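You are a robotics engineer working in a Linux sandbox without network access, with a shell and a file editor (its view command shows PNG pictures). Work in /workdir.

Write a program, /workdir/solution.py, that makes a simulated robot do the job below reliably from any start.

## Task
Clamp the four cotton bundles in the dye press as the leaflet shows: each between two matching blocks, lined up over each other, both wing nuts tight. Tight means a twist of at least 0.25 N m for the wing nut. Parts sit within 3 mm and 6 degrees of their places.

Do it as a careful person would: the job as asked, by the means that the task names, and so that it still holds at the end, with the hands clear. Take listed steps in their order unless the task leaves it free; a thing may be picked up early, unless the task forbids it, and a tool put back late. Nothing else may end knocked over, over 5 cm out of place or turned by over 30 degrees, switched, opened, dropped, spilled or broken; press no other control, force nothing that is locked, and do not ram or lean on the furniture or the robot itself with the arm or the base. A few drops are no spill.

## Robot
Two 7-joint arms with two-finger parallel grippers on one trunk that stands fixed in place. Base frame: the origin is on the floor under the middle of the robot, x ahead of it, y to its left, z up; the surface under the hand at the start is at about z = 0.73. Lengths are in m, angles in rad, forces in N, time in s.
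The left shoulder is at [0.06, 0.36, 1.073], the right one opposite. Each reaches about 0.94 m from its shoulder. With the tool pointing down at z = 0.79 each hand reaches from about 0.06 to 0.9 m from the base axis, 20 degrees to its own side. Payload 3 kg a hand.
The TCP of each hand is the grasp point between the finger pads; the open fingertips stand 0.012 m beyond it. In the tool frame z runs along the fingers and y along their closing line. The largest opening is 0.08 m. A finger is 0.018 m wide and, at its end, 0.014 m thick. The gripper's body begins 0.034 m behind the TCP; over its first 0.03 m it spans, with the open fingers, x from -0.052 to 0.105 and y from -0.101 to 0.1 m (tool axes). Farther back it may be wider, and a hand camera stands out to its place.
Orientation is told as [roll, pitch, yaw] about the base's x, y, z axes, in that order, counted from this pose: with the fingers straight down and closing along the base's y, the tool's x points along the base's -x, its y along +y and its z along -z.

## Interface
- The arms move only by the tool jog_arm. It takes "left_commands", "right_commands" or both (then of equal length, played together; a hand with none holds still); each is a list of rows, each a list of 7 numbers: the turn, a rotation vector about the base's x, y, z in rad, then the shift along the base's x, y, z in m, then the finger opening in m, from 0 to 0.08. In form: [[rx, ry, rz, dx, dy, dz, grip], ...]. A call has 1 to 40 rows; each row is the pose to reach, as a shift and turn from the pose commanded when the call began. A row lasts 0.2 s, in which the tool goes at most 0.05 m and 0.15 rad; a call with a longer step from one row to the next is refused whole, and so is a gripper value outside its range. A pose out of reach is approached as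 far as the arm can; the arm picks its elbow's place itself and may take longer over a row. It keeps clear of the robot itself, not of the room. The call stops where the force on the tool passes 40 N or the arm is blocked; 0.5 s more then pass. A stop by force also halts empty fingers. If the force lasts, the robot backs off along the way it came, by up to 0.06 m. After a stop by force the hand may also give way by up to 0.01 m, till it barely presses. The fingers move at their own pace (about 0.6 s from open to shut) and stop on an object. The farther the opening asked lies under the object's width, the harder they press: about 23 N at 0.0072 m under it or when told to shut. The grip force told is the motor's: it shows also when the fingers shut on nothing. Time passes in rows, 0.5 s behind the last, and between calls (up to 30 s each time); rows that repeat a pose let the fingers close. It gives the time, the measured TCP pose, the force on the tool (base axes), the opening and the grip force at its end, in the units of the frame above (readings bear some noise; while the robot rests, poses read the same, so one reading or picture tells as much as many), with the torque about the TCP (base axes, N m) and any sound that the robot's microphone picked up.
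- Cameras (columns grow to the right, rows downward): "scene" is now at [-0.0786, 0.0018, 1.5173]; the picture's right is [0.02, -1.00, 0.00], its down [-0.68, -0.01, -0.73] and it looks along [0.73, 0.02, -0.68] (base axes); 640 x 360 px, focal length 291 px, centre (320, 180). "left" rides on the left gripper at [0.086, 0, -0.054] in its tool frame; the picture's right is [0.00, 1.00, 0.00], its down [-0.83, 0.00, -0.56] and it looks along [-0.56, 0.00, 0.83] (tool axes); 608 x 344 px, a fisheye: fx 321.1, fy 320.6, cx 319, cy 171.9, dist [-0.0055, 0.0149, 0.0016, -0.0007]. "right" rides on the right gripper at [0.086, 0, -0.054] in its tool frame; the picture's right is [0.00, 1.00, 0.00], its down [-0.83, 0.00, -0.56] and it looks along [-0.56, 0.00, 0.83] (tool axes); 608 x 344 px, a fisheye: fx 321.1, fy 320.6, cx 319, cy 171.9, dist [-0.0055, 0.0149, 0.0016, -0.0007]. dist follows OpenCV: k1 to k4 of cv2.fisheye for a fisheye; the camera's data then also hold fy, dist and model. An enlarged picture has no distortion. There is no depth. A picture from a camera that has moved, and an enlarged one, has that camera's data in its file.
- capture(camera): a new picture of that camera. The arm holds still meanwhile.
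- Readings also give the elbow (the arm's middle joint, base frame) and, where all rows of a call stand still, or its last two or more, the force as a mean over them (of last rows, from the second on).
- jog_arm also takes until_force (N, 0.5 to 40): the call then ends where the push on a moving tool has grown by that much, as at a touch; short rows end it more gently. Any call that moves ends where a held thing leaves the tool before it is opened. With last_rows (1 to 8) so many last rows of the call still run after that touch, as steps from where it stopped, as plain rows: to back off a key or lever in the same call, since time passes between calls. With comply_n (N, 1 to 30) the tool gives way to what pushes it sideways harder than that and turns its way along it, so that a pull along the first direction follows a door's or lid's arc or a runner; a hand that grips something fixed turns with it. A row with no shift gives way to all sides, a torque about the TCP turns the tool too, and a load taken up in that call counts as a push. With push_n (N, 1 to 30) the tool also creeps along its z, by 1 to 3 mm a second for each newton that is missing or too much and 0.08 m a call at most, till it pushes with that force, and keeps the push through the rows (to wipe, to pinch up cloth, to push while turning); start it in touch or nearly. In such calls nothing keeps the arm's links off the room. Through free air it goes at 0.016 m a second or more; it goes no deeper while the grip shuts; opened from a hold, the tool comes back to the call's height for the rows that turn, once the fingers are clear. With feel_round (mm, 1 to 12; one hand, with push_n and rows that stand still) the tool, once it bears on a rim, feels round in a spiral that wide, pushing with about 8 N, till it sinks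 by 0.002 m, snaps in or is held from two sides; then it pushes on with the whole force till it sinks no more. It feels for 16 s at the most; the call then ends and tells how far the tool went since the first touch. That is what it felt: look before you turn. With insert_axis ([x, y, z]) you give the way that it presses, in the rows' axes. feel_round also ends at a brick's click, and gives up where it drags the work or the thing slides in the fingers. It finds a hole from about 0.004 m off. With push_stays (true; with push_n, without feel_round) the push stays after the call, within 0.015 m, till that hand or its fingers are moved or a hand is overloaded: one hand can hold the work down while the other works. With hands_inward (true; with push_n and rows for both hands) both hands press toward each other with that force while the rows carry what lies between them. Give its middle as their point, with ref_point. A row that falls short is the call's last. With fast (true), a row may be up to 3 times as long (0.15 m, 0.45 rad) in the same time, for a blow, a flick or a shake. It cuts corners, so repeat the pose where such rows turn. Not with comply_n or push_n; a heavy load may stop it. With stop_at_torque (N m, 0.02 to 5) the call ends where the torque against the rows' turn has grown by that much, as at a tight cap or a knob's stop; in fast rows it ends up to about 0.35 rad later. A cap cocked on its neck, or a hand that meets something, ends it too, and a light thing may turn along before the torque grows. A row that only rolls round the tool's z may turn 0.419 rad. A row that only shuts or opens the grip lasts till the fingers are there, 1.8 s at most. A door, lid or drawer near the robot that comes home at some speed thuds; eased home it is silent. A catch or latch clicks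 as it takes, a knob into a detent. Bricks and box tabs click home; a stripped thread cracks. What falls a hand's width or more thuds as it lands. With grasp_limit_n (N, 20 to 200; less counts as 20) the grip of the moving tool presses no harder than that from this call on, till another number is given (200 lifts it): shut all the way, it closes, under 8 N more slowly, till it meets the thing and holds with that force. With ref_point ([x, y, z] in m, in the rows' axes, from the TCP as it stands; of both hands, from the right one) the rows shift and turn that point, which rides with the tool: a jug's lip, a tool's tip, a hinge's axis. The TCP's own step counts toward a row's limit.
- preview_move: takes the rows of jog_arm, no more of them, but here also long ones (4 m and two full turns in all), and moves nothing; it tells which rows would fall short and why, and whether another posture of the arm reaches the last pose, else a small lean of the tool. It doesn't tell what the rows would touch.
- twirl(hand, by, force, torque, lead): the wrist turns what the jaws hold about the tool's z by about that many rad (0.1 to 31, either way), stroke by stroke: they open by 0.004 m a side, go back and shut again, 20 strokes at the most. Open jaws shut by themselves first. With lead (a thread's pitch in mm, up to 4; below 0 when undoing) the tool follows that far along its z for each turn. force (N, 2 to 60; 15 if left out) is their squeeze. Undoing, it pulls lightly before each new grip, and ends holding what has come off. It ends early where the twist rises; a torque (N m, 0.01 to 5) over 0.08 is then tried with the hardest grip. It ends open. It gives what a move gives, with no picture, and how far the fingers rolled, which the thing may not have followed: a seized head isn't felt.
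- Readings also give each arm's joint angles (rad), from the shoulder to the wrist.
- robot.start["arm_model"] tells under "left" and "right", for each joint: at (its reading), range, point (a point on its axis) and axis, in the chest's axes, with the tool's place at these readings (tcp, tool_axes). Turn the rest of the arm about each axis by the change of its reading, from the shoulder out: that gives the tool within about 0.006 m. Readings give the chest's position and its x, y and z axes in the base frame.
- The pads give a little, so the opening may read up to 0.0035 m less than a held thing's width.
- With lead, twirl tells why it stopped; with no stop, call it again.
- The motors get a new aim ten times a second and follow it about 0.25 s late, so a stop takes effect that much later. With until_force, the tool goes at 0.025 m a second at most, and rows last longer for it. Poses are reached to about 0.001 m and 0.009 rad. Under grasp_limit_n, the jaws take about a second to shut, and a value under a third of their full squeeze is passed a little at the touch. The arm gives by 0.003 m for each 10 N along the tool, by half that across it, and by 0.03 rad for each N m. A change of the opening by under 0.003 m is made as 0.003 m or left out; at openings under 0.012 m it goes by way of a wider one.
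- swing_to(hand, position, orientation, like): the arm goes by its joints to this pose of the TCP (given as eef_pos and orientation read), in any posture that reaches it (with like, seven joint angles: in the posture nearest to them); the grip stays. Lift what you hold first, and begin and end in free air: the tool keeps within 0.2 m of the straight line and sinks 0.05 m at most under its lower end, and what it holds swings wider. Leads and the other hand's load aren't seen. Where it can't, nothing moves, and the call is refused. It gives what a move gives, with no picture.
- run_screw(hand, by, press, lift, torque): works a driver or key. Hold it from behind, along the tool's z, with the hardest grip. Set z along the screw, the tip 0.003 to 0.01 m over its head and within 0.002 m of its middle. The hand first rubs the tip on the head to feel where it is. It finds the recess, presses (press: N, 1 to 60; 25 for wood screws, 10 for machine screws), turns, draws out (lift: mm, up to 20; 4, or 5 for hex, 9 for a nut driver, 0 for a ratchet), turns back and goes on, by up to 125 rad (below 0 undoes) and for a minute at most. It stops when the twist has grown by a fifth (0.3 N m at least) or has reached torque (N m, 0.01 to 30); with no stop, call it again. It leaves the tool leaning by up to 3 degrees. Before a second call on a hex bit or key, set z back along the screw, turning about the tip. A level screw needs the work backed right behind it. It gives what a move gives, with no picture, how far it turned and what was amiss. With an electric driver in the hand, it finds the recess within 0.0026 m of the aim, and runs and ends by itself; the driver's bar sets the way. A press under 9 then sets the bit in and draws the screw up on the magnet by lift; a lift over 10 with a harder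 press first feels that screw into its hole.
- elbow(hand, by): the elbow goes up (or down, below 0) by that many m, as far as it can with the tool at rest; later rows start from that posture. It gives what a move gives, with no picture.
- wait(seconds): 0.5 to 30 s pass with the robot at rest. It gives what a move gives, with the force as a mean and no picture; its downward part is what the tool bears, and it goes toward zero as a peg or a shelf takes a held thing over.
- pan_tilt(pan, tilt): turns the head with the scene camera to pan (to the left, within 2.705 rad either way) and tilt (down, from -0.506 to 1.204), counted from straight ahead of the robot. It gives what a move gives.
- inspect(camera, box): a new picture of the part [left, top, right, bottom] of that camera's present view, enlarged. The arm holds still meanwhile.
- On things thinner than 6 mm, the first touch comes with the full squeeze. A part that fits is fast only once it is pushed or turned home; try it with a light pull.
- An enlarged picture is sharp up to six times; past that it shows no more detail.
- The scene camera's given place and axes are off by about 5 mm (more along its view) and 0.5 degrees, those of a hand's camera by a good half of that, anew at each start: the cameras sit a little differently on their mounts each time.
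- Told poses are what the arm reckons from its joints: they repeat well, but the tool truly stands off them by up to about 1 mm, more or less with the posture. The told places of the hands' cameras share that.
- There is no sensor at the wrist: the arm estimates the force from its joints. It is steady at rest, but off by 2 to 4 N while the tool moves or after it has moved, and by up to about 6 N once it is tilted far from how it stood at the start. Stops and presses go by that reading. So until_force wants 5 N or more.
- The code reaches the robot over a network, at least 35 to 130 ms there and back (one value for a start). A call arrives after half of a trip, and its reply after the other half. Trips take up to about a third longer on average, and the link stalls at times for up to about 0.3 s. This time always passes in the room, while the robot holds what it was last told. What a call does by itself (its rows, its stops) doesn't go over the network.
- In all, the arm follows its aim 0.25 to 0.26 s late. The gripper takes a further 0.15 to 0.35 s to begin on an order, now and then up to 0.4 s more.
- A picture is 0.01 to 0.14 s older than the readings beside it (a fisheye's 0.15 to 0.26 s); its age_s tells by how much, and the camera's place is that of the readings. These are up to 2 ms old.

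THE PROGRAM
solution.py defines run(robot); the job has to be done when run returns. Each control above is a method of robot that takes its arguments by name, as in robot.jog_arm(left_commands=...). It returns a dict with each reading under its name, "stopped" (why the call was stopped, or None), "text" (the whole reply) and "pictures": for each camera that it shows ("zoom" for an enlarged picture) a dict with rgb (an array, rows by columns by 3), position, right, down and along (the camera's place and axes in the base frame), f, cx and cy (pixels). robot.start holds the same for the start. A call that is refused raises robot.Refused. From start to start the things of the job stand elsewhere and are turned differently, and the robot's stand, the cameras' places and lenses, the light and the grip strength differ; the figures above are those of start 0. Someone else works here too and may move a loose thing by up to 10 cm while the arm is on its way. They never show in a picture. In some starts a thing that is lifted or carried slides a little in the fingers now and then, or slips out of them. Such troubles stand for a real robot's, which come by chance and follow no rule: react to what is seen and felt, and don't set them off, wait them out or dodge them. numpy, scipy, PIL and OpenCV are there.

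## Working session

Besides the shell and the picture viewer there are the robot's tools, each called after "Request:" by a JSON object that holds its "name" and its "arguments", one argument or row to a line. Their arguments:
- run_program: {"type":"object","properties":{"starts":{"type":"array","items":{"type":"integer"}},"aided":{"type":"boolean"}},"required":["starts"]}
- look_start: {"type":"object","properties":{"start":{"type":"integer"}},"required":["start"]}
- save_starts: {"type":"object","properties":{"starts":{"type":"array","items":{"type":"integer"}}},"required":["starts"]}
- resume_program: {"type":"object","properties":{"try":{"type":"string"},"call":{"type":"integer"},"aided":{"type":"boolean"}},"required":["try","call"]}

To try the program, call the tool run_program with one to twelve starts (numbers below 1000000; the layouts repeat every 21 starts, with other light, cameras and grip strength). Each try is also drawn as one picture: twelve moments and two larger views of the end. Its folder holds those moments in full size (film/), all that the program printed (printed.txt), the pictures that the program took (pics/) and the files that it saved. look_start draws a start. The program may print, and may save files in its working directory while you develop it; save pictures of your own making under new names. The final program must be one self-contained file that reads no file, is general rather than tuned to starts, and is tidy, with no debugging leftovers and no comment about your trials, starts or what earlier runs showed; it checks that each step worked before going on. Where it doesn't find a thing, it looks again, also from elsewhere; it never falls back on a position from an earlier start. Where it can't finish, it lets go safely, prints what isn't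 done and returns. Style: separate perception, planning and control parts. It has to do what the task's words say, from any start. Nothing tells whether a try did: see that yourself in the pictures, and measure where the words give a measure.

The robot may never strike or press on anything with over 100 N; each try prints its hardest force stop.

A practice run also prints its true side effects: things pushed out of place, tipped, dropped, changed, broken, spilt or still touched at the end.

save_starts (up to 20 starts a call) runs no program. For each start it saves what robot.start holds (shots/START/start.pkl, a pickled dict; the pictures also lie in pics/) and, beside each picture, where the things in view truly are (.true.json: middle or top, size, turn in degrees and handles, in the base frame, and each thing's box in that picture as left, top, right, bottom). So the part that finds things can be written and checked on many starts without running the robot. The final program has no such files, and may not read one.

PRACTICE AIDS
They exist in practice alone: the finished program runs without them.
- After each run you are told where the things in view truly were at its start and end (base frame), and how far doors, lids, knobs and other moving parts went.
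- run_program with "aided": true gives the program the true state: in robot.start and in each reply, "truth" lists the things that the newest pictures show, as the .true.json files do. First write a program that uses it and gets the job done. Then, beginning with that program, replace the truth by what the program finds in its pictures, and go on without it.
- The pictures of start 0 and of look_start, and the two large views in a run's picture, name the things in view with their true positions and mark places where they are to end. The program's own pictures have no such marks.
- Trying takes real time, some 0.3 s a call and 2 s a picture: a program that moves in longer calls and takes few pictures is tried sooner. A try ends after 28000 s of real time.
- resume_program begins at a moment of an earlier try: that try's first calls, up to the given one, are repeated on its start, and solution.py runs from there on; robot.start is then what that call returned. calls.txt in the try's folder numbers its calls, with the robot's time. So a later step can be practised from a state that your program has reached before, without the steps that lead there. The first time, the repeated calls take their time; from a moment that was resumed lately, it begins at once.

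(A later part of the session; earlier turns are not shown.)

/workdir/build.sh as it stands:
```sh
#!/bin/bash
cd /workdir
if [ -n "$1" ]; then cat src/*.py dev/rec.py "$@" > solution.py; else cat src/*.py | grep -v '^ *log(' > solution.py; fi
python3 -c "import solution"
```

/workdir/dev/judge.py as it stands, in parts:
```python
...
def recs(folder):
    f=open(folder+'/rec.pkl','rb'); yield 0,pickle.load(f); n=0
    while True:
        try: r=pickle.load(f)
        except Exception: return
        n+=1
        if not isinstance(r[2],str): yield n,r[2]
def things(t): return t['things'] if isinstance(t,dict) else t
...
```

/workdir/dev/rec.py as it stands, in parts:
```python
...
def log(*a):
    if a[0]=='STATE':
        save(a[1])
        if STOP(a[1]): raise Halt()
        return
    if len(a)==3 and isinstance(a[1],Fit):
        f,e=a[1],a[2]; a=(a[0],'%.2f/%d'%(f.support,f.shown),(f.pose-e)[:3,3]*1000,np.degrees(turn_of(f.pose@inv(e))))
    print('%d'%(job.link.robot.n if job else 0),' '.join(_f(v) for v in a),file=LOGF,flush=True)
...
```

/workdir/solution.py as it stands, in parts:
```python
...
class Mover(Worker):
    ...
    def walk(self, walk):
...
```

```bash
cd /workdir && sed -n 381,700p src/30_planning.py; cat src/40_control.py
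```

```text
    hand = nearer_hand(hole)
    for side in (-SIDE[hand], SIDE[hand]):
        path = [raised(hook_pose(hand, spot, side), -HOOK_DEPTH) for spot in np.linspace(hole, hole + way, 8)]
        if not bench.shuns(path[0]) and is_passable(hand, path, fixed):
            points = np.concatenate([apply(tool, HAND_POINTS) for tool in path])
            swept.append(hull(points[points[:, 2] < MAT_Z + NUT.height + 0.005]))
            return Drag(part, hand, path, swept, in_the_way(swept, bench.without(part).loose, 0.007))
    return None


def best_drag(part, bench):
    """The shortest drag, past the fewest other parts, after which a plank can be gripped with ease."""
    fixed = replace(bench, loose=[]).surroundings()

    def is_handy(frame):
        rest = Part(part.kind, frame)
        return (past_mat(bench.mat, apply(frame, [(-ROD_X, 0, 0), (ROD_X, 0, 0)])).max() < -0.01
                and any(strain(hold.hand, hold.tool) == 0 for hold in holds(rest, fixed, HANDS, firm_grips(rest))))

    drags = []
    for end, yaw in product((-1, 1), yaw_of(bench.mat) + np.arange(-5, 6) * np.pi / 12):
        ways = (with_z(-length * heading(yaw), 0) for length in np.arange(0.03, 0.3, 0.01))
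        way = next((way for way in ways if is_handy([*trailing(part.pose, end, way, TRAILS[0])][-1])), None)
        drags.append(way is not None and drag_of(part, end, way, bench))
    return min(filter(None, drags), default=None,
               key=lambda drag: norm((drag.path[-1] - drag.path[0])[:3, 3]) + 0.02 * len(drag.blockers))


@dataclass
class Sweep:
    """The shut fingertips push a small part along the mat; the path is the tool's."""
    part: Part
    hand: str
    path: list


def ways_out(part, bench, keep_clear):
    """The straight ways on which a part can slide to open mat that is in reach."""
    spot = with_z(part.middle[:2], MAT_Z + FINGER_TIP)
    for yaw in yaw_of(bench.press) + np.arange(24) * np.pi / 12:
        spots = spot + with_z(np.outer(np.arange(0, 0.3, 0.01), heading(yaw)), 0)
        gaps, past = outline_gaps(spots, bench.base.footprint), past_mat(bench.mat, spots)
        is_open = np.all([gaps > OPEN_MAT] + [outline_gaps(spots, outline) > OPEN_MAT / 2 for outline in keep_clear], 0)
        end = 3 + np.argmax(is_open[3:])
        swept = hull(np.r_[part.footprint, part.footprint + (spots[end] - spot)[:2]])
        if (is_open[end] and gaps[:end].min() > min(gaps[0], part.kind.radius) - 0.001
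                and past[end] < max(-0.04, past[0] + 0.003) and reaches(nearer_hand(spots[end]), spots[end])
                and not in_the_way([swept], bench.without(part).loose, 0.003)):
            yield spots[end] - spot


def sweep_along(ways, part, tips_at, bench):
    """The first sweep, with the fingertips at that height, that meets a part most squarely; None if there is none."""
    everything, others = bench.surroundings(), bench.without(part).surroundings()
    upright = top_grips(0, 0.001, np.arange(4) * np.pi / 2)
    for aside, way in product(sorted(np.arange(-3, 4) * 0.005, key=abs), ways):
        frame = pose(with_z(part.middle[:2], tips_at - 0.001), np.arctan2(way[1], way[0]))
        back = apply(inv(frame), with_z(part.footprint, 0))[:, 0].min()
        for hand, push in product(HANDS, upright + leaning(upright)):
            path = [frame @ pose((back + x, aside, 0)) @ push.tool for x in np.arange(-0.022, norm(way), 0.015)]
            if (not bench.shuns(path[0]) and is_passable(hand, path[:1], everything)
                    and is_passable(hand, path, others)):
                return Sweep(part, hand, path)
    return None


def best_sweep(part, bench, keep_clear=()):
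    """The shortest sweep to open mat of a small part that touches the mat."""
    return (part.kind not in PLANKS and abs(part.bottom - MAT_Z) < 0.005
            and sweep_along(sorted(ways_out(part, bench, keep_clear), key=norm), part, MAT_Z + 0.001, bench))


def best_toppling(part, bench):
    """A short push, high on its hub, that tips a nut off its wings and onto its side."""
    yaws = np.arctan2(*part.pose[1::-1, 2]) + np.array([0, -0.35, 0.35, -0.7, 0.7])
    return is_on_wings(part) and sweep_along(with_z(-0.01 * heading(yaws), 0), part, part.bottom + 0.01, bench)


# ---- Walking the press into reach

@dataclass
class Stride:
    """One end of the press is lifted by its rod, pulled, swung about the other end and pulled again."""
    end: int
    first_pull: float
    yaw: float
    last_pull: float

    def poses(self, press):
        def pulled(frame, length):
            return [frame @ pose((self.end * way, 0, 0)) for way in np.linspace(0, length, 2 + int(length / 0.04))]

        path = pulled(press, self.first_pull)
        heel, swing = apply(path[-1], (-self.end * BASE_SIZE[0] / 2, 0, 0)), wrap(self.yaw - yaw_of(press))
        path += [swung(path[-1], heel, angle) for angle in np.linspace(0, swing, 2 + int(abs(swing) / 0.1))[1:]]
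        return path + pulled(path[-1], self.last_pull)[1:]

    def tool_path(self, press, stack):
        """The hand that can do it with the least lean, and its poses; None if neither can."""
        tops = [step.top for step in stack if step.kind in ON_RODS and self.end * step.pose[0, 3] >= 0]
        if max(tops, default=0) > ROD_TOP - 0.01:
            return None
        rod = apply(press, (self.end * ROD_X, 0, max([ROD_TOP - 0.028, *tops]) + 0.014))
        options = [(tilt_of(tool @ DOWN) + posture(hand, tool)[0], hand, tool)
                   for hand in HANDS for tool in outstretched(hand, rod, bearing(hand, rod))]
        places, shape = self.poses(press), press_shape(tuple(stack))
        for _, hand, tool in sorted(options, key=lambda option: option[0]):
            path = [place @ inv(press) @ tool for place in places]
            if (all(strain(hand, frame) < 0.4 for frame in path)
                    and all(clears_forearm(hand, frame, shape, place) for frame, place in zip(path, places))
                    and not (stack and hand_gap(inv(press) @ tool, ROD_OPENING, shape) < CLEARANCE)):
                return hand, path
        return None


@dataclass
class Walk:
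    goal: np.ndarray
    strides: list
    swept: list
    blockers: list
    cost: float


def walk_of(strides, bench):
    """The walk that the strides make; None if they are out of reach or swing the press off the mat."""
    paths = [[bench.press]]
    for stride in strides:
        paths.append(stride.poses(paths[-1][-1]))
    swept = [apply(frame, with_z(BASE.outline, 0))[:, :2] for path in paths for frame in path]
    overhang = past_mat(bench.mat, with_z(swept, 0))
    if overhang.max() > overhang[0].max(initial=0) + 0.01 or not all(
            stride.tool_path(path[-1], bench.stack) for stride, path in zip(strides, paths)):
        return None
    blockers = in_the_way(swept, bench.loose, 0.007)
    effort = sum(1 + 40 * part.kind.radius for part in blockers) + 4 * norm(np.diff(swept, axis=0), axis=2).max(1).sum()
    return Walk(paths[-1][-1], strides, swept, blockers, WALK_COST + effort)


def stride_pairs(press, goal):
    """The ways to bring the press to the goal in two strides."""
    length = BASE_SIZE[0]
    for end, overshoot in product((-1, 1), np.arange(0, 0.13, 0.02)):
        way = apply(inv(press) @ goal, (end * (length / 2 + overshoot), 0, 0)) * end + (length / 2, 0, 0)
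        swing = np.arcsin(np.clip(way[1] / length, -1, 1))
        pull = way[0] - length * np.cos(swing)
        if abs(way[1]) < length and pull > -0.003:
            yield [Stride(end, max(0, pull), yaw_of(press) + swing, 0), Stride(-end, 0, yaw_of(goal), overshoot)]


def awkwardness(press, bench):
    """How many parts would have to be passed from hand to hand with the press there; infinite if out of reach."""
    total = 0
    for step in bench.to_do:
        place = apply(press @ step.pose, UP * FINGER_TIP)
        putters = {hand for hand in HANDS if reaches(hand, place)}
        takers = {hand for hand in HANDS for part in bench.loose if part.kind is step.kind
                  and (SIDE[hand] * part.middle[1] > 0 or reaches(hand, part.middle))}
        if not putters or (takers and not putters & takers):
            total += 1 if putters and step.kind not in PLANKS else np.inf
    return total


def crowding(press, bench):
    """About how many parts would lie too near the press there to be gripped."""
    middles = apply(inv(press), np.reshape([part.middle for part in bench.loose], (-1, 3)))
    return np.clip(1 - box_gap(middles[:, :2], BASE_SIZE / 2) / 0.07, 0, 1).sum()


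def stands(bench):
    """Poses on the mat at which the press would lie across before the robot."""
    goals = [pose((x, y, MAT_Z), yaw) for x, y, yaw in
             grid(np.arange(0.6, 0.765, 0.01), np.arange(-0.06, 0.065, 0.015), (-np.pi / 2, np.pi / 2))]
    return [goal for goal in goals if past_mat(bench.mat, apply(goal, with_z(BASE.outline, 0))).max() < 0.005]


def best_walk(bench):
    """The walk that brings the press to where it saves the most work; None where it is best left."""
    best, least = None, awkwardness(bench.press, bench)
    if least <= WALK_COST:
        return None
    goals = stands(bench)
    costs = [10 * awkwardness(goal, bench) + crowding(goal, bench) + 5 * norm((goal - bench.press)[:3, 3])
             for goal in goals]
    for cost, goal in sorted(zip(costs, goals), key=lambda entry: entry[0])[:40]:
        for strides in stride_pairs(bench.press, goal) if cost + WALK_COST + 1 < least else ():
            walk = walk_of(strides, bench)
            if walk and cost + walk.cost < least:
                best, least = walk, cost + walk.cost
    return best if least < np.inf else best_approach(bench)


def single_strides(bench):
    return filter(None, (
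        walk_of([Stride(end, pull, yaw_of(bench.press) + swing, pull)], bench)
        for end, pull, swing in product((-1, 1), np.arange(0.01, 0.075, 0.01), np.arange(-0.8, 0.9, 0.2))))


def best_approach(bench):
    """Where two strides don't suffice: the single one that brings the farther rod nearest."""
    def remoteness(walk):
        rods = apply(walk.goal, [[x, 0, ROD_TOP] for x in (-ROD_X, ROD_X)])
        return max(norm(rod - shoulder(nearer_hand(rod))) for rod in rods) + 0.003 * walk.cost

    return min(single_strides(bench), key=remoteness, default=None)


def best_retreat(part, bench):
    """The least walk of the press after which a part that it hems in can be gripped; None if there is none."""
    def frees(goal):
        nearer = replace(bench.without(part), press=pose(0.008 * unit(with_z((part.pose - goal)[:2, 3], 0))) @ goal)
        return awkwardness(goal, bench) < np.inf and holds(part, nearer.surroundings(), HANDS, part.kind.grips)

    def double_strides():
        for goal in sorted(filter(frees, stands(bench)), key=lambda goal: norm(goal - bench.press))[:40]:
            yield from filter(None, (walk_of(strides, bench) for strides in stride_pairs(bench.press, goal)))

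    if frees(bench.press):
        return None
    margin = min(0.007, part.gap(bench.base.footprint) - 0.001)
    return next((walk for walks in (single_strides(bench), double_strides())
                 for walk in sorted(walks, key=lambda walk: walk.cost)
                 if not in_the_way(walk.swept, [part], margin) and frees(walk.goal)), None)


# ---- What to do next

def stowings(parts, bench, keep_clear=(), press=None):
    """Moves that get the parts out of the way, then those for the neighbours that hem them in, then pushes."""
    yield from (best_stowing(part, bench, keep_clear, press) for part in parts)
    for part in parts:
        near = in_the_way([part.footprint], bench.without(part).loose, 0.025)
        if near and best_stowing(part, bench.without(*near), keep_clear, press):
            room = polygon(part.kind.radius + 0.02, 12) + part.middle[:2]
            yield from (best_stowing(other, bench, [*keep_clear, room], press) for other in near)
    yield from (best_toppling(part, bench) or best_sweep(part, bench, keep_clear) for part in parts)


def draggings(parts, bench, keep_clear=(), press=None):
    for drag in filter(None, (best_drag(part, bench) for part in parts if part.kind in PLANKS)):
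        yield from stowings(drag.blockers, bench, [*keep_clear, *drag.swept], press)
        yield None if drag.blockers else drag


def clearings(part, goals, bench):
    """Moves that make room for passing a part from hand to hand."""
    others = bench.without(part).loose
    relay = best_relay(part, goals, bench.without(*others))
    if relay:
        room = polygon(part.kind.radius + 0.03, 12) + relay.put.pose[:2, 3]
        yield from stowings(in_the_way([room], others, 0.001), bench, [room])


def options(bench):
    """What could be done toward the leaflet's next step, the best first; None for what isn't possible."""
    step, strays = bench.to_do[0], in_the_way([bench.base.footprint], bench.loose, 1e-6)
    yield from stowings([part for part in strays if part.kind is not step.kind], bench)

    walk = best_walk(bench)
    later = replace(bench, press=walk.goal) if walk else bench
    cramped = [part for part in bench.loose if not stays_handy(part, later)]
    if walk:
        yield from stowings(walk.blockers + cramped, bench, walk.swept, walk.goal)
        yield from draggings(walk.blockers, bench, walk.swept, walk.goal)
        yield walk
    yield from stowings([part for part in cramped if part.kind is not step.kind], bench)

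    parts = [part for part in bench.loose if part.kind is step.kind]
    parts, goals = [part for part in parts if part in strays] or parts, goal_poses(step, bench.press)
    transfer = best_transfer(parts, goals, bench)
    yield transfer and replace(transfer, step=step)
    yield from (best_relay(part, goals, bench) for part in parts)
    yield from (best_righting(part, bench) for part in parts)
    yield from stowings([part for part in parts if part in cramped or 0.01 < tilt_of(part.pose) < 1.2], bench)
    yield from draggings(parts, bench)
    for part in parts:
        yield from clearings(part, goals, bench)
        yield best_sweep(part, bench)
    for walk in filter(None, (best_retreat(part, bench) for part in parts if part in cramped and part not in strays)):
        yield from stowings(walk.blockers, bench, walk.swept, walk.goal)
        yield walk


def next_action(bench):
    return next(filter(None, options(bench)), None)


# ---- Turning the nuts

def screwed(nut, angle):
    """A nut's pose after that clockwise turn on its thread."""
    return moved(nut, (0, 0, -THREAD_PITCH * angle / (2 * np.pi), 0, 0, -angle))


def plan_stroke(hand, nut, angle=np.pi):
    """The tool pose on a nut's hub, and how much of the clockwise angle the wrist can turn from there."""
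    hub = nut[:3, 3] + UP * (FINGER_TIP + 0.0035)
    middle, wanted = middle_yaw(hand, hub), np.clip(angle / 2, -1, 1)
    roll = wanted + wrap(yaw_of(nut) - HUB_FLAT - middle - wanted, np.pi)
    return tool_pose(hub, middle + roll), np.clip(angle, roll - 2.6, roll + 2.3)


# ======================================================================================
# Control
# ======================================================================================

STIFFNESS = 1700  # of the arm along the tool, N/m


class Link:
    """The robot and its latest readings."""

    def __init__(self, robot):
        self.robot = robot
        self.readings, self.moved = dict(robot.start), False
        self.offsets = {hand: np.zeros(3) for hand in HANDS}  # from the told to the true tool position

    def call(self, name, **arguments):
        try:
            reply = getattr(self.robot, name)(**arguments)
        except self.robot.Refused as refusal:
            raise Trouble(f"{name} was refused: {refusal}") from refusal
        self.readings.update(reply)
        self.moved = name == "jog_arm"
        return reply

    def come_to_rest(self):
        """Pictures are older than the readings beside them, so the arm has to have stood for a while."""
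        if self.moved:
            self.call("wait", seconds=0.6)

    def tool(self, hand):
        turn = Rotation.from_euler("xyz", self.readings[hand + "_orientation"]).as_rotvec()
        return pose(self.readings[hand + "_eef_pos"] + self.offsets[hand], turn=turn) @ DOWN

    def width(self, hand):
        return self.readings[hand + "_grip_width"]


class Arm:
    """One arm. Rows count from the commanded pose, so that pose is kept here as the aim."""

    def __init__(self, link, hand):
        self.link, self.hand = link, hand
        self.aim = link.tool(hand)
        self.opening = min(MAX_OPENING, link.width(hand))
        self.load = None  # the part in the fingers, with its pose in the tool's frame

    @property
    def aim(self):
        return pose(self.link.offsets[self.hand]) @ self._commanded

    @aim.setter
    def aim(self, frame):
        self._commanded = pose(-self.link.offsets[self.hand]) @ frame

    @property
    def tool(self):
        return self.link.tool(self.hand)

    @property
    def width(self):
        return self.link.width(self.hand)

    @property
    def torque(self):
        return self.link.readings[self.hand + "_ft_torque"][2]

    @property
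    def is_holding(self):
        return self.opening == 0 and self.width > 0.003

    @property
    def elbow_is_aside(self):
        return abs(self.link.readings[self.hand + "_joint angles"][2]) > 0.6

    def jog(self, rows, **options):
        rows = [[float(value) for value in (*row, self.opening)] for row in rows]
        return self.link.call("jog_arm", **{self.hand + "_commands": rows}, **options)["stopped"]

    def follow(self, poses, **options):
        """Go through the poses; gives why the arm stopped short, or None."""
        while poses:
            rows, start = [], self.aim
            for frame in poses[:40]:
                turn = turn_of(frame @ inv(start))
                if norm(turn) > 2.95:
                    break
                rows.append(np.r_[turn, frame[:3, 3] - start[:3, 3]])
            stopped = self.jog(rows, **options)
            self.aim, poses = poses[len(rows) - 1], poses[len(rows):]
            miss = inv(self.aim) @ self.tool
            if stopped or norm(miss[:3, 3]) > 0.008 or norm(turn_of(miss)) > 0.06:
                self.aim = self.tool
                if stopped and "row's line" in stopped and norm(rows[-1][:3]) < 0.01:
                    line = unit(rows[-1][3:])
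                    self.aim = pose(line * (line @ (self.tool[:3, 3] - start[:3, 3]))) @ start
                return stopped or "the arm fell short of its aim"
        return None

    def move(self, *targets, step=0.045, turn_step=0.14, **options):
        """Go through free air and come to rest."""
        stopped = self.follow(between(self.hand, [self.aim, *targets], step, turn_step) + [targets[-1]], **options)
        if stopped:
            raise Trouble(stopped)

    def park(self):
        """Go out of the way, and there raise the elbow, which drifts aside as the arm works."""
        goal = parking(self.hand)
        if norm(self.aim - goal) < 0.03:
            return
        try:
            self.move(at_height(self.aim, max(self.aim[2, 3], OVER_RODS)), goal)
        except Trouble:  # a joint may be at its end; from high enough the arm can swing there
            self.move(at_height(self.aim, OVER_RODS + 0.06))
        self.link.call("swing_to", hand=self.hand, position=(goal[:3, 3] - self.link.offsets[self.hand]).tolist(),
                       orientation=[0.0, 0.0, float(yaw_of(goal @ DOWN))], like=list(PARKED_JOINTS))
        self.aim = goal
        self.steady()

    def steady(self):
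        """In free air: bring the reckoned aim to the measured pose, or toward it if noise may be the cause."""
        miss = np.r_[(self.tool - self.aim)[:3, 3], turn_of(self.tool @ inv(self.aim))]
        self.aim = moved(self.aim, miss * (1 if norm(miss[:3]) > 0.001 else 0.25))

    def feel(self, target, force=7.0, creep=0.004):
        """Go straight to the target, the last bit slowly; gives whether it touched on the way."""
        way = target[:3, 3] - self.aim[:3, 3]
        poses = between(self.hand, [self.aim, pose(-min(creep, norm(way)) * unit(way)) @ target], 0.005, 0.05)
        poses += [pose(-left * unit(way)) @ target for left in np.arange(0, min(creep, norm(way)), 0.001)[::-1]]
        stopped = self.follow(poses, until_force=force)
        if stopped and "force" not in stopped:
            raise Trouble(stopped)
        return bool(stopped)

    def turn(self, angle, centre=None, push=0.0):
        """Turn about the upright line through the centre, or fast about the tool's own, pushing down meanwhile."""
        if abs(angle) > 3.15:
            angle /= 2
            self.turn(angle, centre, push)
        count = 1 + int(abs(angle) / (0.4 if centre is None and not push else 0.14))
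        start, centre = self.aim, self.aim[:3, 3] if centre is None else centre
        rows = [np.r_[0, 0, share, (swung(start, centre, share) - start)[:3, 3]]
                for share in np.r_[np.linspace(0, angle, count + 1)[1:], angle, angle]]
        stopped = self.jog(rows, **({"push_n": push} if push else {}))
        self.aim = self.tool if stopped else swung(start, centre, angle)
        if stopped:
            raise Trouble(stopped)
        if push:
            rest = at_height(self.aim, self.tool[2, 3])
            self.aim = raised(rest, -push / STIFFNESS)
            self.move(rest)

    def wind(self, angle, torque):
        """Shut the fingers, turn clockwise and open them, all in one go; gives whether the torque stopped the turn."""
        rows = [[0, 0, -float(share), 0, 0, 0, 0] for share in np.linspace(0, angle, 2 + int(angle / 0.41))]
        rows.append([*rows[-1][:6], self.opening])
        reply = self.link.call("jog_arm", **{self.hand + "_commands": rows}, stop_at_torque=torque, fast=True)
        if not reply["stopped"]:
            self.aim = swung(self.aim, self.aim[:3, 3], -angle)
            return False
        self.aim = self.tool
        self.grip(self.opening)
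        if "torque" not in reply["stopped"]:
            raise Trouble(reply["stopped"])
        return True

    def grip(self, opening):
        self.opening = float(np.clip(opening, 0, MAX_OPENING))
        self.jog([np.zeros(6)])

    def seize(self, width, name):
        self.grip(0)
        log("width", self.width - width)
        if not max(0.003, width - 0.006) < self.width < width + 0.002:
            raise Trouble(f"the {name} isn't between the fingers")

    def release(self, opening, rise):
        self.grip(opening)
        self.load = None
        self.move(raised(self.aim, rise), step=0.02)
```

```bash
cd /workdir && ./build.sh && wc -l solution.py && awk 'length>120' solution.py | wc -l && grep -nE "\blog\(|traceback|truth|pickle|open\(|start [0-9]|run [0-9]|TODO|debug" solution.py; python3 -m pyflakes solution.py 2>&1 | head; python3 - <<'EOF'
import ast,re,collections
src=open('/workdir/solution.py').read(); t=ast.parse(src)
words=collections.Counter(re.findall(r'[A-Za-z_]\w*',src))
for n in ast.walk(t):
    if isinstance(n,(ast.FunctionDef,ast.ClassDef)) and words[n.name]<2: print('unused def',n.name)
    if isinstance(n,ast.Name) and isinstance(n.ctx,ast.Store) and words[n.id]<2: print('unused name',n.id)
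for f in ast.walk(t):
    if isinstance(f,ast.FunctionDef):
        loads={n.id for n in ast.walk(f) if isinstance(n,ast.Name) and isinstance(n.ctx,ast.Load)}
        for n in ast.walk(f):
            if isinstance(n,ast.Name) and isinstance(n.ctx,ast.Store) and n.id not in loads and n.id!='_': print('unused local',f.name,n.id)
        for a in f.args.args:
            if a.arg not in loads and a.arg!='self': print('unused arg',f.name,a.arg)
EOF
cp solution.py dev/final_v2.py; md5sum solution.py
```

```text
2543 solution.py
0
805:    logs = np.log(rgb + 6)
python3.13: No module named pyflakes
7afcd1dfea0aaaaac6635796ab1a0d45  solution.py
```

Request:
{"name": "run_program", "arguments": {
  "starts": [14,15,16,17,18,19,20]
}}

```text
start 14: the program ran to its end; ended at 1325 s after 795 calls; force stops 0; side effects: none; picture: runs/076_start14/film.png
truly, at the start (base frame, m): press base middle [0.813, 0.016, 0.817], turned -90.0 degrees; middle board middle [0.873, 0.316, 0.745], turned -90.0 degrees; clamp bar middle [0.873, -0.284, 0.746], turned -90.0 degrees; triangle block middle [0.687, 0.265, 0.746], turned -90.0 degrees; triangle block middle [0.776, 0.185, 0.746], turned -120.0 degrees; cotton bundle middle [0.678, -0.224, 0.748], turned -96.0 degrees; hexagon block middle [0.773, 0.421, 0.746], turned -65.0 degrees; hexagon block middle [0.683, 0.343, 0.746], turned -95.0 degrees; cotton bundle middle [0.678, -0.324, 0.748], turned -92.0 degrees; round block middle [0.773, 0.265, 0.746], turned -40.0 degrees; round block middle [0.683, 0.187, 0.746], turned -70.0 degrees; cotton bundle middle [0.773, -0.224, 0.748], turned -88.0 degrees; square block middle [0.683, 0.421, 0.746], turned -15.0 degrees; square block middle [0.773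, 0.343, 0.746], turned -45.0 degrees; cotton bundle middle [0.773, -0.324, 0.748], turned -84.0 degrees; thick washer middle [0.729, 0.125, 0.743], turned 158.0 degrees
truly, at the end (base frame, m): press base middle [0.726, -0.015, 0.817], turned -91.0 degrees; middle board middle [0.726, -0.015, 0.813], turned -91.0 degrees; clamp bar middle [0.727, -0.014, 0.868], turned -91.0 degrees; triangle block middle [0.731, 0.027, 0.767], turned -92.0 degrees; triangle block middle [0.725, 0.03, 0.8], turned 29.0 degrees; cotton bundle middle [0.725, -0.057, 0.784], turned -91.0 degrees; hexagon block middle [0.726, -0.056, 0.8], turned -91.0 degrees; hexagon block middle [0.726, -0.057, 0.767], turned -91.0 degrees; cotton bundle middle [0.727, 0.027, 0.838], turned -91.0 degrees; round block middle [0.726, 0.027, 0.855], turned -41.0 degrees; round block middle [0.728, 0.028, 0.822], turned -71.0 degrees; cotton bundle middle [0.727, 0.027, 0.784], turned -91.0 degrees; square block middle [0.725, -0.057, 0.854], turned -1.0 degrees; square block middle [0.726, -0.056, 0.822], turned -1.0 degrees; cotton bundle middle [0.725, -0.057, 0.838], turned -91.0 degrees; thick washer middle [0.728, 0.093, 0.88], turned 156.0 degrees
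Done: the bundles are clamped and both wing nuts are tight.

start 15: the program ran to its end; ended at 1012 s after 646 calls; force stops 0; side effects: none; picture: runs/076_start15/film.png
truly, at the start (base frame, m): press base middle [0.626, -0.039, 0.817], turned -91.0 degrees; middle board middle [0.692, 0.26, 0.745], turned -91.0 degrees; clamp bar middle [0.681, -0.34, 0.746], turned -91.0 degrees; triangle block middle [0.505, 0.212, 0.746], turned -91.0 degrees; triangle block middle [0.593, 0.131, 0.746], turned -121.0 degrees; cotton bundle middle [0.487, -0.276, 0.748], turned -97.0 degrees; hexagon block middle [0.593, 0.367, 0.746], turned -66.0 degrees; hexagon block middle [0.502, 0.29, 0.746], turned -96.0 degrees; cotton bundle middle [0.486, -0.376, 0.748], turned -93.0 degrees; round block middle [0.591, 0.211, 0.746], turned -41.0 degrees; round block middle [0.499, 0.134, 0.746], turned -71.0 degrees; cotton bundle middle [0.582, -0.278, 0.748], turned -89.0 degrees; square block middle [0.503, 0.368, 0.746], turned -16.0 degrees; square block middle [0.592, 0.289, 0.746], turned -46.0 degrees; cotton bundle middle [0.581, -0.378, 0.748], turned -85.0 degrees; thick washer middle [0.449, 0.076, 0.743], turned -108.0 degrees
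truly, at the end (base frame, m): press base middle [0.626, -0.038, 0.817], turned -91.0 degrees; middle board middle [0.627, -0.039, 0.813], turned -91.0 degrees; clamp bar middle [0.626, -0.039, 0.868], turned -92.0 degrees; triangle block middle [0.63, 0.003, 0.767], turned -91.0 degrees; triangle block middle [0.625, 0.006, 0.8], turned 29.0 degrees; cotton bundle middle [0.625, -0.081, 0.784], turned -92.0 degrees; hexagon block middle [0.626, -0.08, 0.8], turned -91.0 degrees; hexagon block middle [0.625, -0.081, 0.767], turned -91.0 degrees; cotton bundle middle [0.625, -0.08, 0.838], turned -91.0 degrees; round block middle [0.627, 0.003, 0.855], turned -43.0 degrees; round block middle [0.627, 0.003, 0.822], turned -72.0 degrees; cotton bundle middle [0.627, 0.004, 0.784], turned -91.0 degrees; square block middle [0.626, -0.081, 0.822], turned -2.0 degrees; square block middle [0.625, -0.081, 0.854], turned -92.0 degrees; cotton bundle middle [0.627, 0.003, 0.838], turned -91.0 degrees; thick washer middle [0.629, 0.069, 0.88], turned -109.0 degrees
Looking again: the cotton bundle isn't where it was expected
Done: the bundles are clamped and both wing nuts are tight.

start 16: the program ran to its end; ended at 1194 s after 721 calls; force stops 0; side effects: none; picture: runs/076_start16/film.png
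truly, at the start (base frame, m): press base middle [0.777, -0.024, 0.817], turned -91.0 degrees; middle board middle [0.844, 0.275, 0.745], turned -91.0 degrees; clamp bar middle [0.829, -0.325, 0.746], turned -91.0 degrees; triangle block middle [0.657, 0.229, 0.746], turned -91.0 degrees; triangle block middle [0.744, 0.146, 0.746], turned -121.0 degrees; cotton bundle middle [0.636, -0.26, 0.748], turned -97.0 degrees; hexagon block middle [0.747, 0.382, 0.746], turned -66.0 degrees; hexagon block middle [0.655, 0.307, 0.746], turned -96.0 degrees; cotton bundle middle [0.633, -0.36, 0.748], turned -93.0 degrees; round block middle [0.743, 0.226, 0.746], turned -41.0 degrees; round block middle [0.651, 0.151, 0.746], turned -71.0 degrees; cotton bundle middle [0.731, -0.262, 0.748], turned -89.0 degrees; square block middle [0.657, 0.385, 0.746], turned -16.0 degrees; square block middle [0.745, 0.304, 0.746], turned -46.0 degrees; cotton bundle middle [0.728, -0.362, 0.748], turned -85.0 degrees; thick washer middle [0.698, -0.077, 0.743], turned -88.0 degrees
truly, at the end (base frame, m): press base middle [0.734, 0.001, 0.817], turned -89.0 degrees; middle board middle [0.734, 0.001, 0.813], turned -89.0 degrees; clamp bar middle [0.734, 0.0, 0.868], turned -88.0 degrees; triangle block middle [0.737, 0.044, 0.767], turned -89.0 degrees; triangle block middle [0.738, 0.043, 0.8], turned -89.0 degrees; cotton bundle middle [0.735, -0.04, 0.784], turned -88.0 degrees; hexagon block middle [0.736, -0.041, 0.8], turned -88.0 degrees; hexagon block middle [0.735, -0.04, 0.767], turned -88.0 degrees; cotton bundle middle [0.736, -0.04, 0.838], turned -88.0 degrees; round block middle [0.734, 0.043, 0.855], turned -40.0 degrees; round block middle [0.734, 0.043,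 0.822], turned -70.0 degrees; cotton bundle middle [0.733, 0.043, 0.784], turned -89.0 degrees; square block middle [0.735, -0.04, 0.854], turned 1.0 degrees; square block middle [0.736, -0.041, 0.821], turned -89.0 degrees; cotton bundle middle [0.733, 0.044, 0.838], turned -88.0 degrees; thick washer middle [0.731, 0.109, 0.88], turned -85.0 degrees
Looking again: stopped in row 4 (left hand): the held thing left the tool; the commanded pose is now the measured one
Looking again: stopped in row 4 (left hand): the held thing left the tool; the commanded pose is now the measured one
Done: the bundles are clamped and both wing nuts are tight.

start 17: the program ran to its end; ended at 1116 s after 700 calls; force stops 0; side effects: none; picture: runs/076_start17/film.png
truly, at the start (base frame, m): press base middle [0.774, 0.016, 0.817], turned -90.0 degrees; middle board middle [0.835, 0.316, 0.745], turned -90.0 degrees; clamp bar middle [0.833, -0.284, 0.746], turned -90.0 degrees; triangle block middle [0.649, 0.265, 0.746], turned -90.0 degrees; triangle block middle [0.738, 0.185, 0.746], turned -120.0 degrees; cotton bundle middle [0.638, -0.224, 0.748], turned -96.0 degrees; hexagon block middle [0.735, 0.421, 0.746], turned -65.0 degrees; hexagon block middle [0.645, 0.343, 0.746], turned -95.0 degrees; cotton bundle middle [0.638, -0.324, 0.748], turned -92.0 degrees; round block middle [0.735, 0.265, 0.746], turned -40.0 degrees; round block middle [0.645, 0.187, 0.746], turned -70.0 degrees; cotton bundle middle [0.733, -0.224, 0.748], turned -88.0 degrees; square block middle [0.645, 0.421, 0.746], turned -15.0 degrees; square block middle [0.735, 0.343, 0.746], turned -45.0 degrees; cotton bundle middle [0.733, -0.324, 0.748], turned -84.0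 degrees; thick washer middle [0.695, -0.124, 0.743], turned 141.0 degrees
truly, at the end (base frame, m): press base middle [0.734, -0.001, 0.817], turned -89.0 degrees; middle board middle [0.735, -0.001, 0.813], turned -89.0 degrees; clamp bar middle [0.735, 0.0, 0.868], turned -89.0 degrees; triangle block middle [0.738, 0.041, 0.767], turned -90.0 degrees; triangle block middle [0.732, 0.044, 0.8], turned 31.0 degrees; cotton bundle middle [0.735, -0.043, 0.784], turned -89.0 degrees; hexagon block middle [0.735, -0.043, 0.8], turned -89.0 degrees; hexagon block middle [0.735, -0.042, 0.767], turned -89.0 degrees; cotton bundle middle [0.734, -0.044, 0.838], turned -89.0 degrees; round block middle [0.734, 0.041, 0.855], turned -40.0 degrees; round block middle [0.734, 0.041, 0.822], turned -69.0 degrees; cotton bundle middle [0.733, 0.041, 0.784], turned -89.0 degrees; square block middle [0.736, -0.044, 0.822], turned 1.0 degrees; square block middle [0.735, -0.043, 0.854], turned -89.0 degrees; cotton bundle middle [0.733, 0.041, 0.838], turned -89.0 degrees; thick washer middle [0.733, 0.107, 0.88], turned 142.0 degrees
Done: the bundles are clamped and both wing nuts are tight.

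start 18: the program ran to its end; ended at 1205 s after 739 calls; force stops 0; side effects: none; picture: runs/076_start18/film.png
truly, at the start (base frame, m): press base middle [0.77, -0.041, 0.817], turned -90.0 degrees; middle board middle [0.832, 0.259, 0.745], turned -90.0 degrees; clamp bar middle [0.828, -0.341, 0.746], turned -90.0 degrees; triangle block middle [0.646, 0.209, 0.746], turned -90.0 degrees; triangle block middle [0.735, 0.128, 0.746], turned -120.0 degrees; cotton bundle middle [0.634, -0.28, 0.748], turned -96.0 degrees; hexagon block middle [0.733, 0.364, 0.746], turned -65.0 degrees; hexagon block middle [0.642, 0.287, 0.746], turned -95.0 degrees; cotton bundle middle [0.633, -0.38, 0.748], turned -92.0 degrees; round block middle [0.732, 0.208, 0.746], turned -40.0 degrees; round block middle [0.641, 0.131, 0.746], turned -70.0 degrees; cotton bundle middle [0.729, -0.281, 0.748], turned -88.0 degrees; square block middle [0.643, 0.365, 0.746], turned -15.0 degrees; square block middle [0.732, 0.286, 0.746], turned -45.0 degrees; cotton bundle middle [0.728, -0.381, 0.748], turned -84.0 degrees; thick washer middle [0.583, -0.111, 0.743], turned -90.0 degrees
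truly, at the end (base frame, m): press base middle [0.733, 0.003, 0.817], turned -90.0 degrees; middle board middle [0.734, 0.002, 0.813], turned -90.0 degrees; clamp bar middle [0.734, 0.003, 0.868], turned -90.0 degrees; triangle block middle [0.737, 0.044, 0.767], turned -91.0 degrees; triangle block middle [0.736, 0.044, 0.8], turned -91.0 degrees; cotton bundle middle [0.733, -0.04, 0.784], turned -91.0 degrees; hexagon block middle [0.733, -0.039, 0.8], turned -90.0 degrees; hexagon block middle [0.733, -0.039, 0.767], turned -90.0 degrees; cotton bundle middle [0.733, 0.045, 0.838], turned -90.0 degrees; round block middle [0.733, 0.046, 0.855], turned -41.0 degrees; round block middle [0.735, 0.044, 0.822], turned -71.0 degrees; cotton bundle middle [0.734, 0.044, 0.784], turned -90.0 degrees; square block middle [0.734, -0.04, 0.822], turned 0.0 degrees; square block middle [0.733, -0.039, 0.854], turned -90.0 degrees; cotton bundle middle [0.733, -0.04, 0.838], turned -90.0 degrees; thick washer middle [0.732, -0.105, 0.879], turned -93.0 degrees
Looking again: the triangle block isn't where it was expected
Looking again: stopped in row 3 (left hand): the held thing left the tool; the commanded pose is now the measured one
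Done: the bundles are clamped and both wing nuts are tight.

start 19: the program ran to its end; ended at 1192 s after 771 calls; force stops 0; side effects: none; picture: runs/076_start19/film.png
truly, at the start (base frame, m): press base middle [0.762, 0.055, 0.817], turned -90.0 degrees; middle board middle [0.822, 0.355, 0.745], turned -90.0 degrees; clamp bar middle [0.822, -0.245, 0.746], turned -90.0 degrees; triangle block middle [0.636, 0.303, 0.746], turned -90.0 degrees; triangle block middle [0.725, 0.224, 0.746], turned -120.0 degrees; cotton bundle middle [0.627, -0.186, 0.748], turned -96.0 degrees; hexagon block middle [0.722, 0.46, 0.746], turned -65.0 degrees; hexagon block middle [0.632, 0.381, 0.746], turned -95.0 degrees; cotton bundle middle [0.627, -0.286, 0.748], turned -92.0 degrees; round block middle [0.722, 0.304, 0.746], turned -40.0 degrees; round block middle [0.632, 0.225, 0.746], turned -70.0 degrees; cotton bundle middle [0.722, -0.185, 0.748], turned -88.0 degrees; square block middle [0.632, 0.459, 0.746], turned -15.0 degrees; square block middle [0.722, 0.382, 0.746], turned -45.0 degrees; cotton bundle middle [0.722, -0.285, 0.748], turned -84.0 degrees; thick washer middle [0.642, 0.124, 0.743], turned 154.0 degrees
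truly, at the end (base frame, m): press base middle [0.729, -0.001, 0.817], turned -87.0 degrees; middle board middle [0.729, 0.0, 0.813], turned -87.0 degrees; clamp bar middle [0.729, 0.0, 0.868], turned -87.0 degrees; triangle block middle [0.732, 0.041, 0.767], turned -87.0 degrees; triangle block middle [0.732, 0.042, 0.8], turned -88.0 degrees; cotton bundle middle [0.728, 0.042, 0.784], turned -87.0 degrees; hexagon block middle [0.731, -0.042, 0.8], turned -87.0 degrees; hexagon block middle [0.731, -0.042, 0.767], turned -87.0 degrees; cotton bundle middle [0.728, 0.041, 0.838], turned -87.0 degrees; round block middle [0.728, 0.042, 0.822], turned -37.0 degrees; round block middle [0.727, 0.042, 0.855], turned -68.0 degrees; cotton bundle middle [0.731, -0.043, 0.838], turned -87.0 degrees; square block middle [0.731, -0.043, 0.855], turned 3.0 degrees; square block middle [0.731, -0.041, 0.822], turned -87.0 degrees; cotton bundle middle [0.731, -0.043, 0.784], turned -87.0 degrees; thick washer middle [0.724, 0.108, 0.879], turned 151.0 degrees
Looking again: the round block isn't where it was expected
Looking again: stopped in row 4 (right hand): the held thing left the tool; the commanded pose is now the measured one
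Looking again: stopped in row 4 (left hand): the held thing left the tool; the commanded pose is now the measured one
Done: the bundles are clamped and both wing nuts are tight.

start 20: the program ran to its end; ended at 1357 s after 850 calls; force stops 0; side effects: none; picture: runs/076_start20/film.png
truly, at the start (base frame, m): press base middle [0.817, -0.076, 0.817], turned -90.0 degrees; middle board middle [0.877, 0.224, 0.745], turned -90.0 degrees; clamp bar middle [0.876, -0.376, 0.746], turned -90.0 degrees; triangle block middle [0.691, 0.173, 0.746], turned -90.0 degrees; triangle block middle [0.78, 0.093, 0.746], turned -120.0 degrees; cotton bundle middle [0.682, -0.316, 0.748], turned -96.0 degrees; hexagon block middle [0.777, 0.329, 0.746], turned -65.0 degrees; hexagon block middle [0.687, 0.251, 0.746], turned -95.0 degrees; cotton bundle middle [0.681, -0.416, 0.748], turned -92.0 degrees; round block middle [0.777, 0.173, 0.746], turned -40.0 degrees; round block middle [0.687, 0.095, 0.746], turned -70.0 degrees; cotton bundle middle [0.777, -0.316, 0.748], turned -88.0 degrees; square block middle [0.687, 0.329, 0.746], turned -15.0 degrees; square block middle [0.777, 0.251, 0.746], turned -45.0 degrees; cotton bundle middle [0.776, -0.416, 0.748], turned -84.0 degrees; thick washer middle [0.61, 0.036, 0.743], turned 74.0 degrees
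truly, at the end (base frame, m): press base middle [0.705, -0.044, 0.817], turned -88.0 degrees; middle board middle [0.705, -0.043, 0.813], turned -88.0 degrees; clamp bar middle [0.705, -0.044, 0.869], turned -88.0 degrees; triangle block middle [0.702, 0.002, 0.767], turned 32.0 degrees; triangle block middle [0.702, -0.005, 0.8], turned 152.0 degrees; cotton bundle middle [0.706, -0.086, 0.784], turned -89.0 degrees; hexagon block middle [0.707, -0.083, 0.8], turned -88.0 degrees; hexagon block middle [0.706, -0.085, 0.767], turned -88.0 degrees; cotton bundle middle [0.703, -0.002, 0.838], turned -88.0 degrees; round block middle [0.704, 0.0, 0.822], turned -38.0 degrees; round block middle [0.703, -0.003, 0.855], turned -67.0 degrees; cotton bundle middle [0.704, -0.002, 0.784], turned -88.0 degrees; square block middle [0.707, -0.084, 0.855], turned 2.0 degrees; square block middle [0.706, -0.084, 0.822], turned -88.0 degrees; cotton bundle middle [0.706, -0.087, 0.838], turned -89.0 degrees; thick washer middle [0.702, 0.064, 0.879], turned 75.0 degrees
Looking again: the round block isn't where it was expected
Done: the bundles are clamped and both wing nuts are tight.
```

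```bash
cd /workdir && ls runs/076_start20 runs/076_start20/film && ls runs/076_start20/pics | tail -8 && tail -45 runs/076_start20/calls.txt | cut -c1-200; cat runs/076_start20/printed.txt | cut -c1-300
```

```text
runs/076_start20:
calls.txt
film
film.png
pics
printed.txt
solution.py

runs/076_start20/film:
00_0s.png
01_35s.png
02_87s.png
03_154s.png
04_224s.png
05_321s.png
06_443s.png
07_618s.png
08_808s.png
09_1002s.png
10_1172s.png
11_1357s.png
883_zoom.json
883_zoom.png
895_zoom.json
895_zoom.png
896_zoom.json
896_zoom.png
907_zoom.json
907_zoom.png
806 1284.1 s jog_arm
807 1285.3 s jog_arm
808 1286.3 s jog_arm
809 1289.9 s jog_arm
810 1291.4 s swing_to
811 1295.1 s jog_arm
812 1296.3 s wait
813 1296.4 s inspect
814 1296.6 s inspect
815 1298.9 s jog_arm
816 1299.9 s jog_arm
817 1301.1 s jog_arm
818 1304.4 s jog_arm
819 1305.6 s jog_arm
820 1306.6 s jog_arm
821 1310.0 s jog_arm
822 1310.9 s swing_to
823 1314.8 s jog_arm
824 1316.0 s wait
825 1316.1 s inspect
826 1316.2 s inspect
827 1319.2 s jog_arm
828 1320.2 s jog_arm
829 1321.5 s jog_arm
830 1323.1 s jog_arm
831 1324.3 s jog_arm
832 1325.8 s jog_arm
833 1327.0 s jog_arm
834 1330.7 s jog_arm
835 1332.2 s swing_to
836 1335.8 s jog_arm
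837 1337.0 s wait
838 1337.1 s inspect
839 1337.3 s inspect
840 1342.1 s jog_arm
841 1343.1 s jog_arm
842 1344.3 s jog_arm
843 1345.9 s jog_arm
844 1347.1 s jog_arm
845 1348.3 s jog_arm
846 1349.3 s jog_arm
847 1350.5 s wait
848 1355.1 s jog_arm
849 1356.8 s swing_to
850 1356.8 s inspect
Looking again: the round block isn't where it was expected
Done: the bundles are clamped and both wing nuts are tight.
```

```bash
cd /workdir && cat > dev/ends.py <<'EOF'
import sys,glob,cv2,numpy as np
ims=[]
for f in sorted(glob.glob(sys.argv[1]),key=lambda s:int(s.split('start')[1])):
    p=sorted(glob.glob(f+'/pics/*_zoom.png'),key=lambda s:int(s.split('/')[-1].split('_')[0]))[-1]
    im=cv2.resize(cv2.imread(p),(512,288)); cv2.putText(im,f.split('start')[1],(8,24),0,0.8,(0,255,255),2); ims.append(im)
while len(ims)%3: ims.append(np.zeros_like(ims[0]))
cv2.imwrite('/tmp/ends.png',np.vstack([np.hstack(ims[i:i+3]) for i in range(0,len(ims),3)]))
EOF
python3 dev/ends.py 'runs/076*'
```

```text
(no output)
```

View /tmp/ends.png

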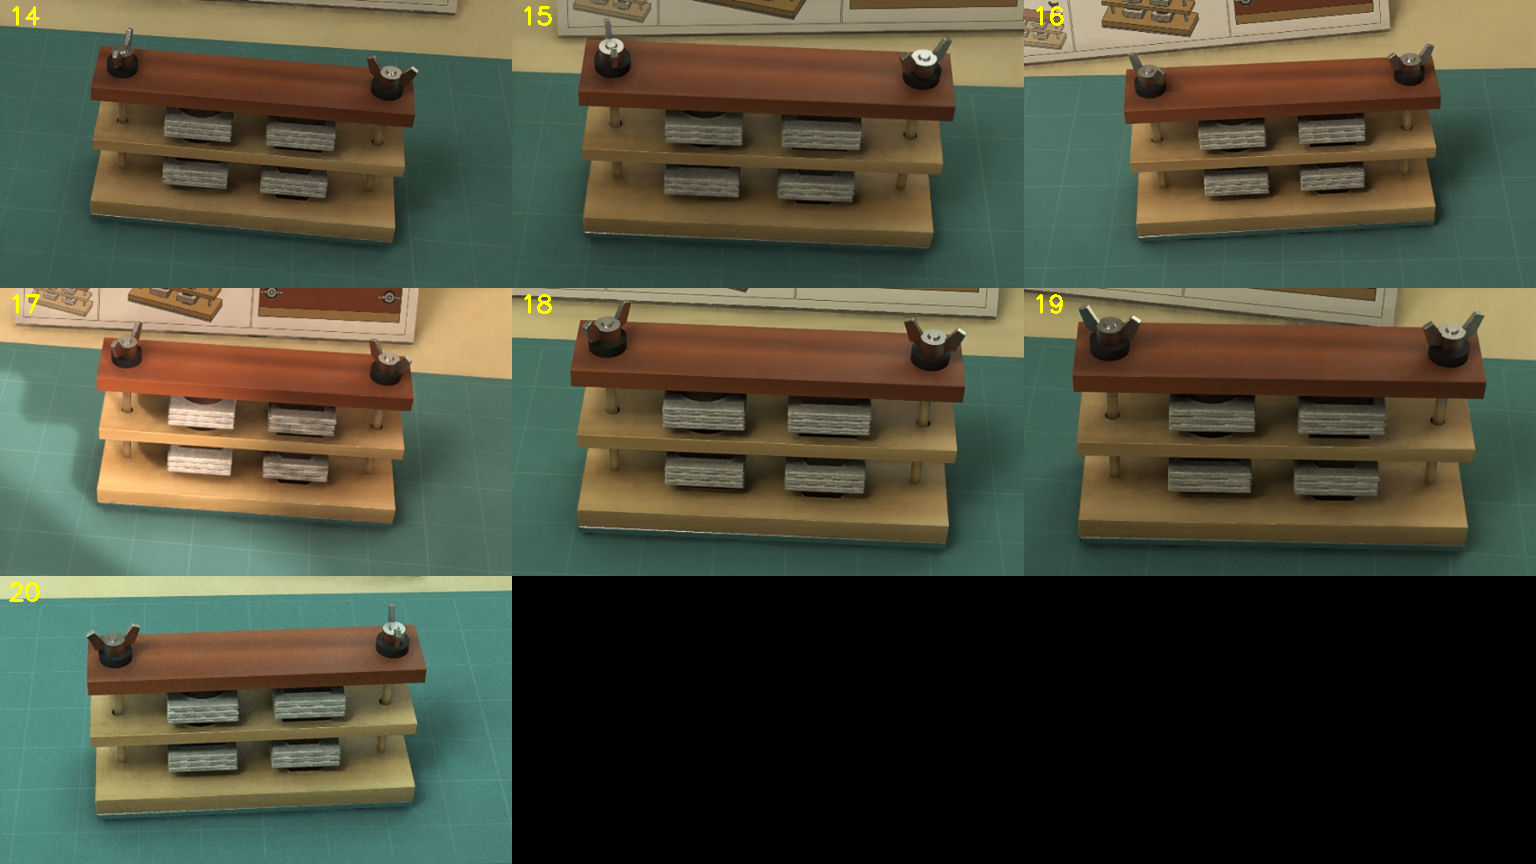

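```bash
cd /workdir && cat > /tmp/barz.py <<'EOF'
import sys,glob,numpy as np,re
sys.argv,args=sys.argv[:1],sys.argv[1:]
exec(open('dev/judge.py').read())
for folder in sorted(sum((glob.glob(a) for a in args),[])):
    seq=[]
    for n,r in recs(folder):
        if not r.get('truth'): continue
        T=things(r['truth']); b=next((t for t in T if t['name']=='clamp bar'),None)
        if b and abs(b['centre'][2]-0.868)<0.004 and (not seq or seq[-1][1]!=b['centre'][2]): seq.append((n,b['centre'][2]))
    print(folder[-12:],seq,re.findall(r'(\d+) withstood (\S+)',open(folder+'/log.txt').read()))
EOF
python3 /tmp/barz.py 'runs/075*' | cut -c1-260; ls runs/076_start20/pics/*.png | wc -l; cat runs/076_start20/pics/907_zoom.json | head -c 600; ls runs/076_start20/pics | grep -c true
```

```text
075_start147 [(430, 0.868), (559, 0.869), (644, 0.868)] [('658', '0.74'), ('676', '0.34'), ('699', '0.67'), ('713', '0.55')]
075_start149 [(507, 0.869), (508, 0.868), (654, 0.869), (733, 0.868)] [('747', '0.56'), ('763', '0.47')]
075_start150 [(518, 0.869), (519, 0.868), (647, 0.869), (732, 0.868)] [('747', '0.80'), ('761', '0.53')]
075_start151 [(556, 0.869), (557, 0.868), (728, 0.869), (798, 0.868)] [('828', '0.61'), ('843', '0.58')]
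075_start153 [(789, 0.868), (940, 0.869), (1020, 0.868)] [('1037', '0.61'), ('1055', '0.34'), ('1078', '0.68'), ('1093', '0.55')]
075_start154 [(443, 0.868), (591, 0.869), (675, 0.868)] [('689', '0.53'), ('705', '0.42')]
075_start155 [(415, 0.868), (589, 0.869), (666, 0.868)] [('680', '0.59'), ('699', '0.35'), ('722', '0.69'), ('735', '0.60')]
075_start156 [(447, 0.868), (608, 0.869), (690, 0.868)] [('705', '0.97'), ('719', '0.76')]
075_start158 [(345, 0.868), (520, 0.869), (625, 0.868)] [('611', '0.66'), ('629', '0.39')]
075_start159 [(434, 0.868), (582, 0.869), (666, 0.868)] [('681', '0.97'), ('694', '0.45')]
075_start160 [(552, 0.868), (746, 0.869), (822, 0.868)] [('836', '0.57'), ('854', '0.42')]
075_start178 [(482, 0.868), (630, 0.869), (704, 0.868), (705, 0.869), (716, 0.868)] [('730', '0.82'), ('746', '0.47')]
193
{"position": [-0.0773, -0.0029, 1.5161], "right": [-0.0343, -0.9994, 0.0], "down": [-0.6834, 0.0234, -0.7296], "along": [0.7292, -0.025, -0.6838], "f": 1643.4, "cx": 286.0, "cy": 190.2, "age_s": 0.054}0
```

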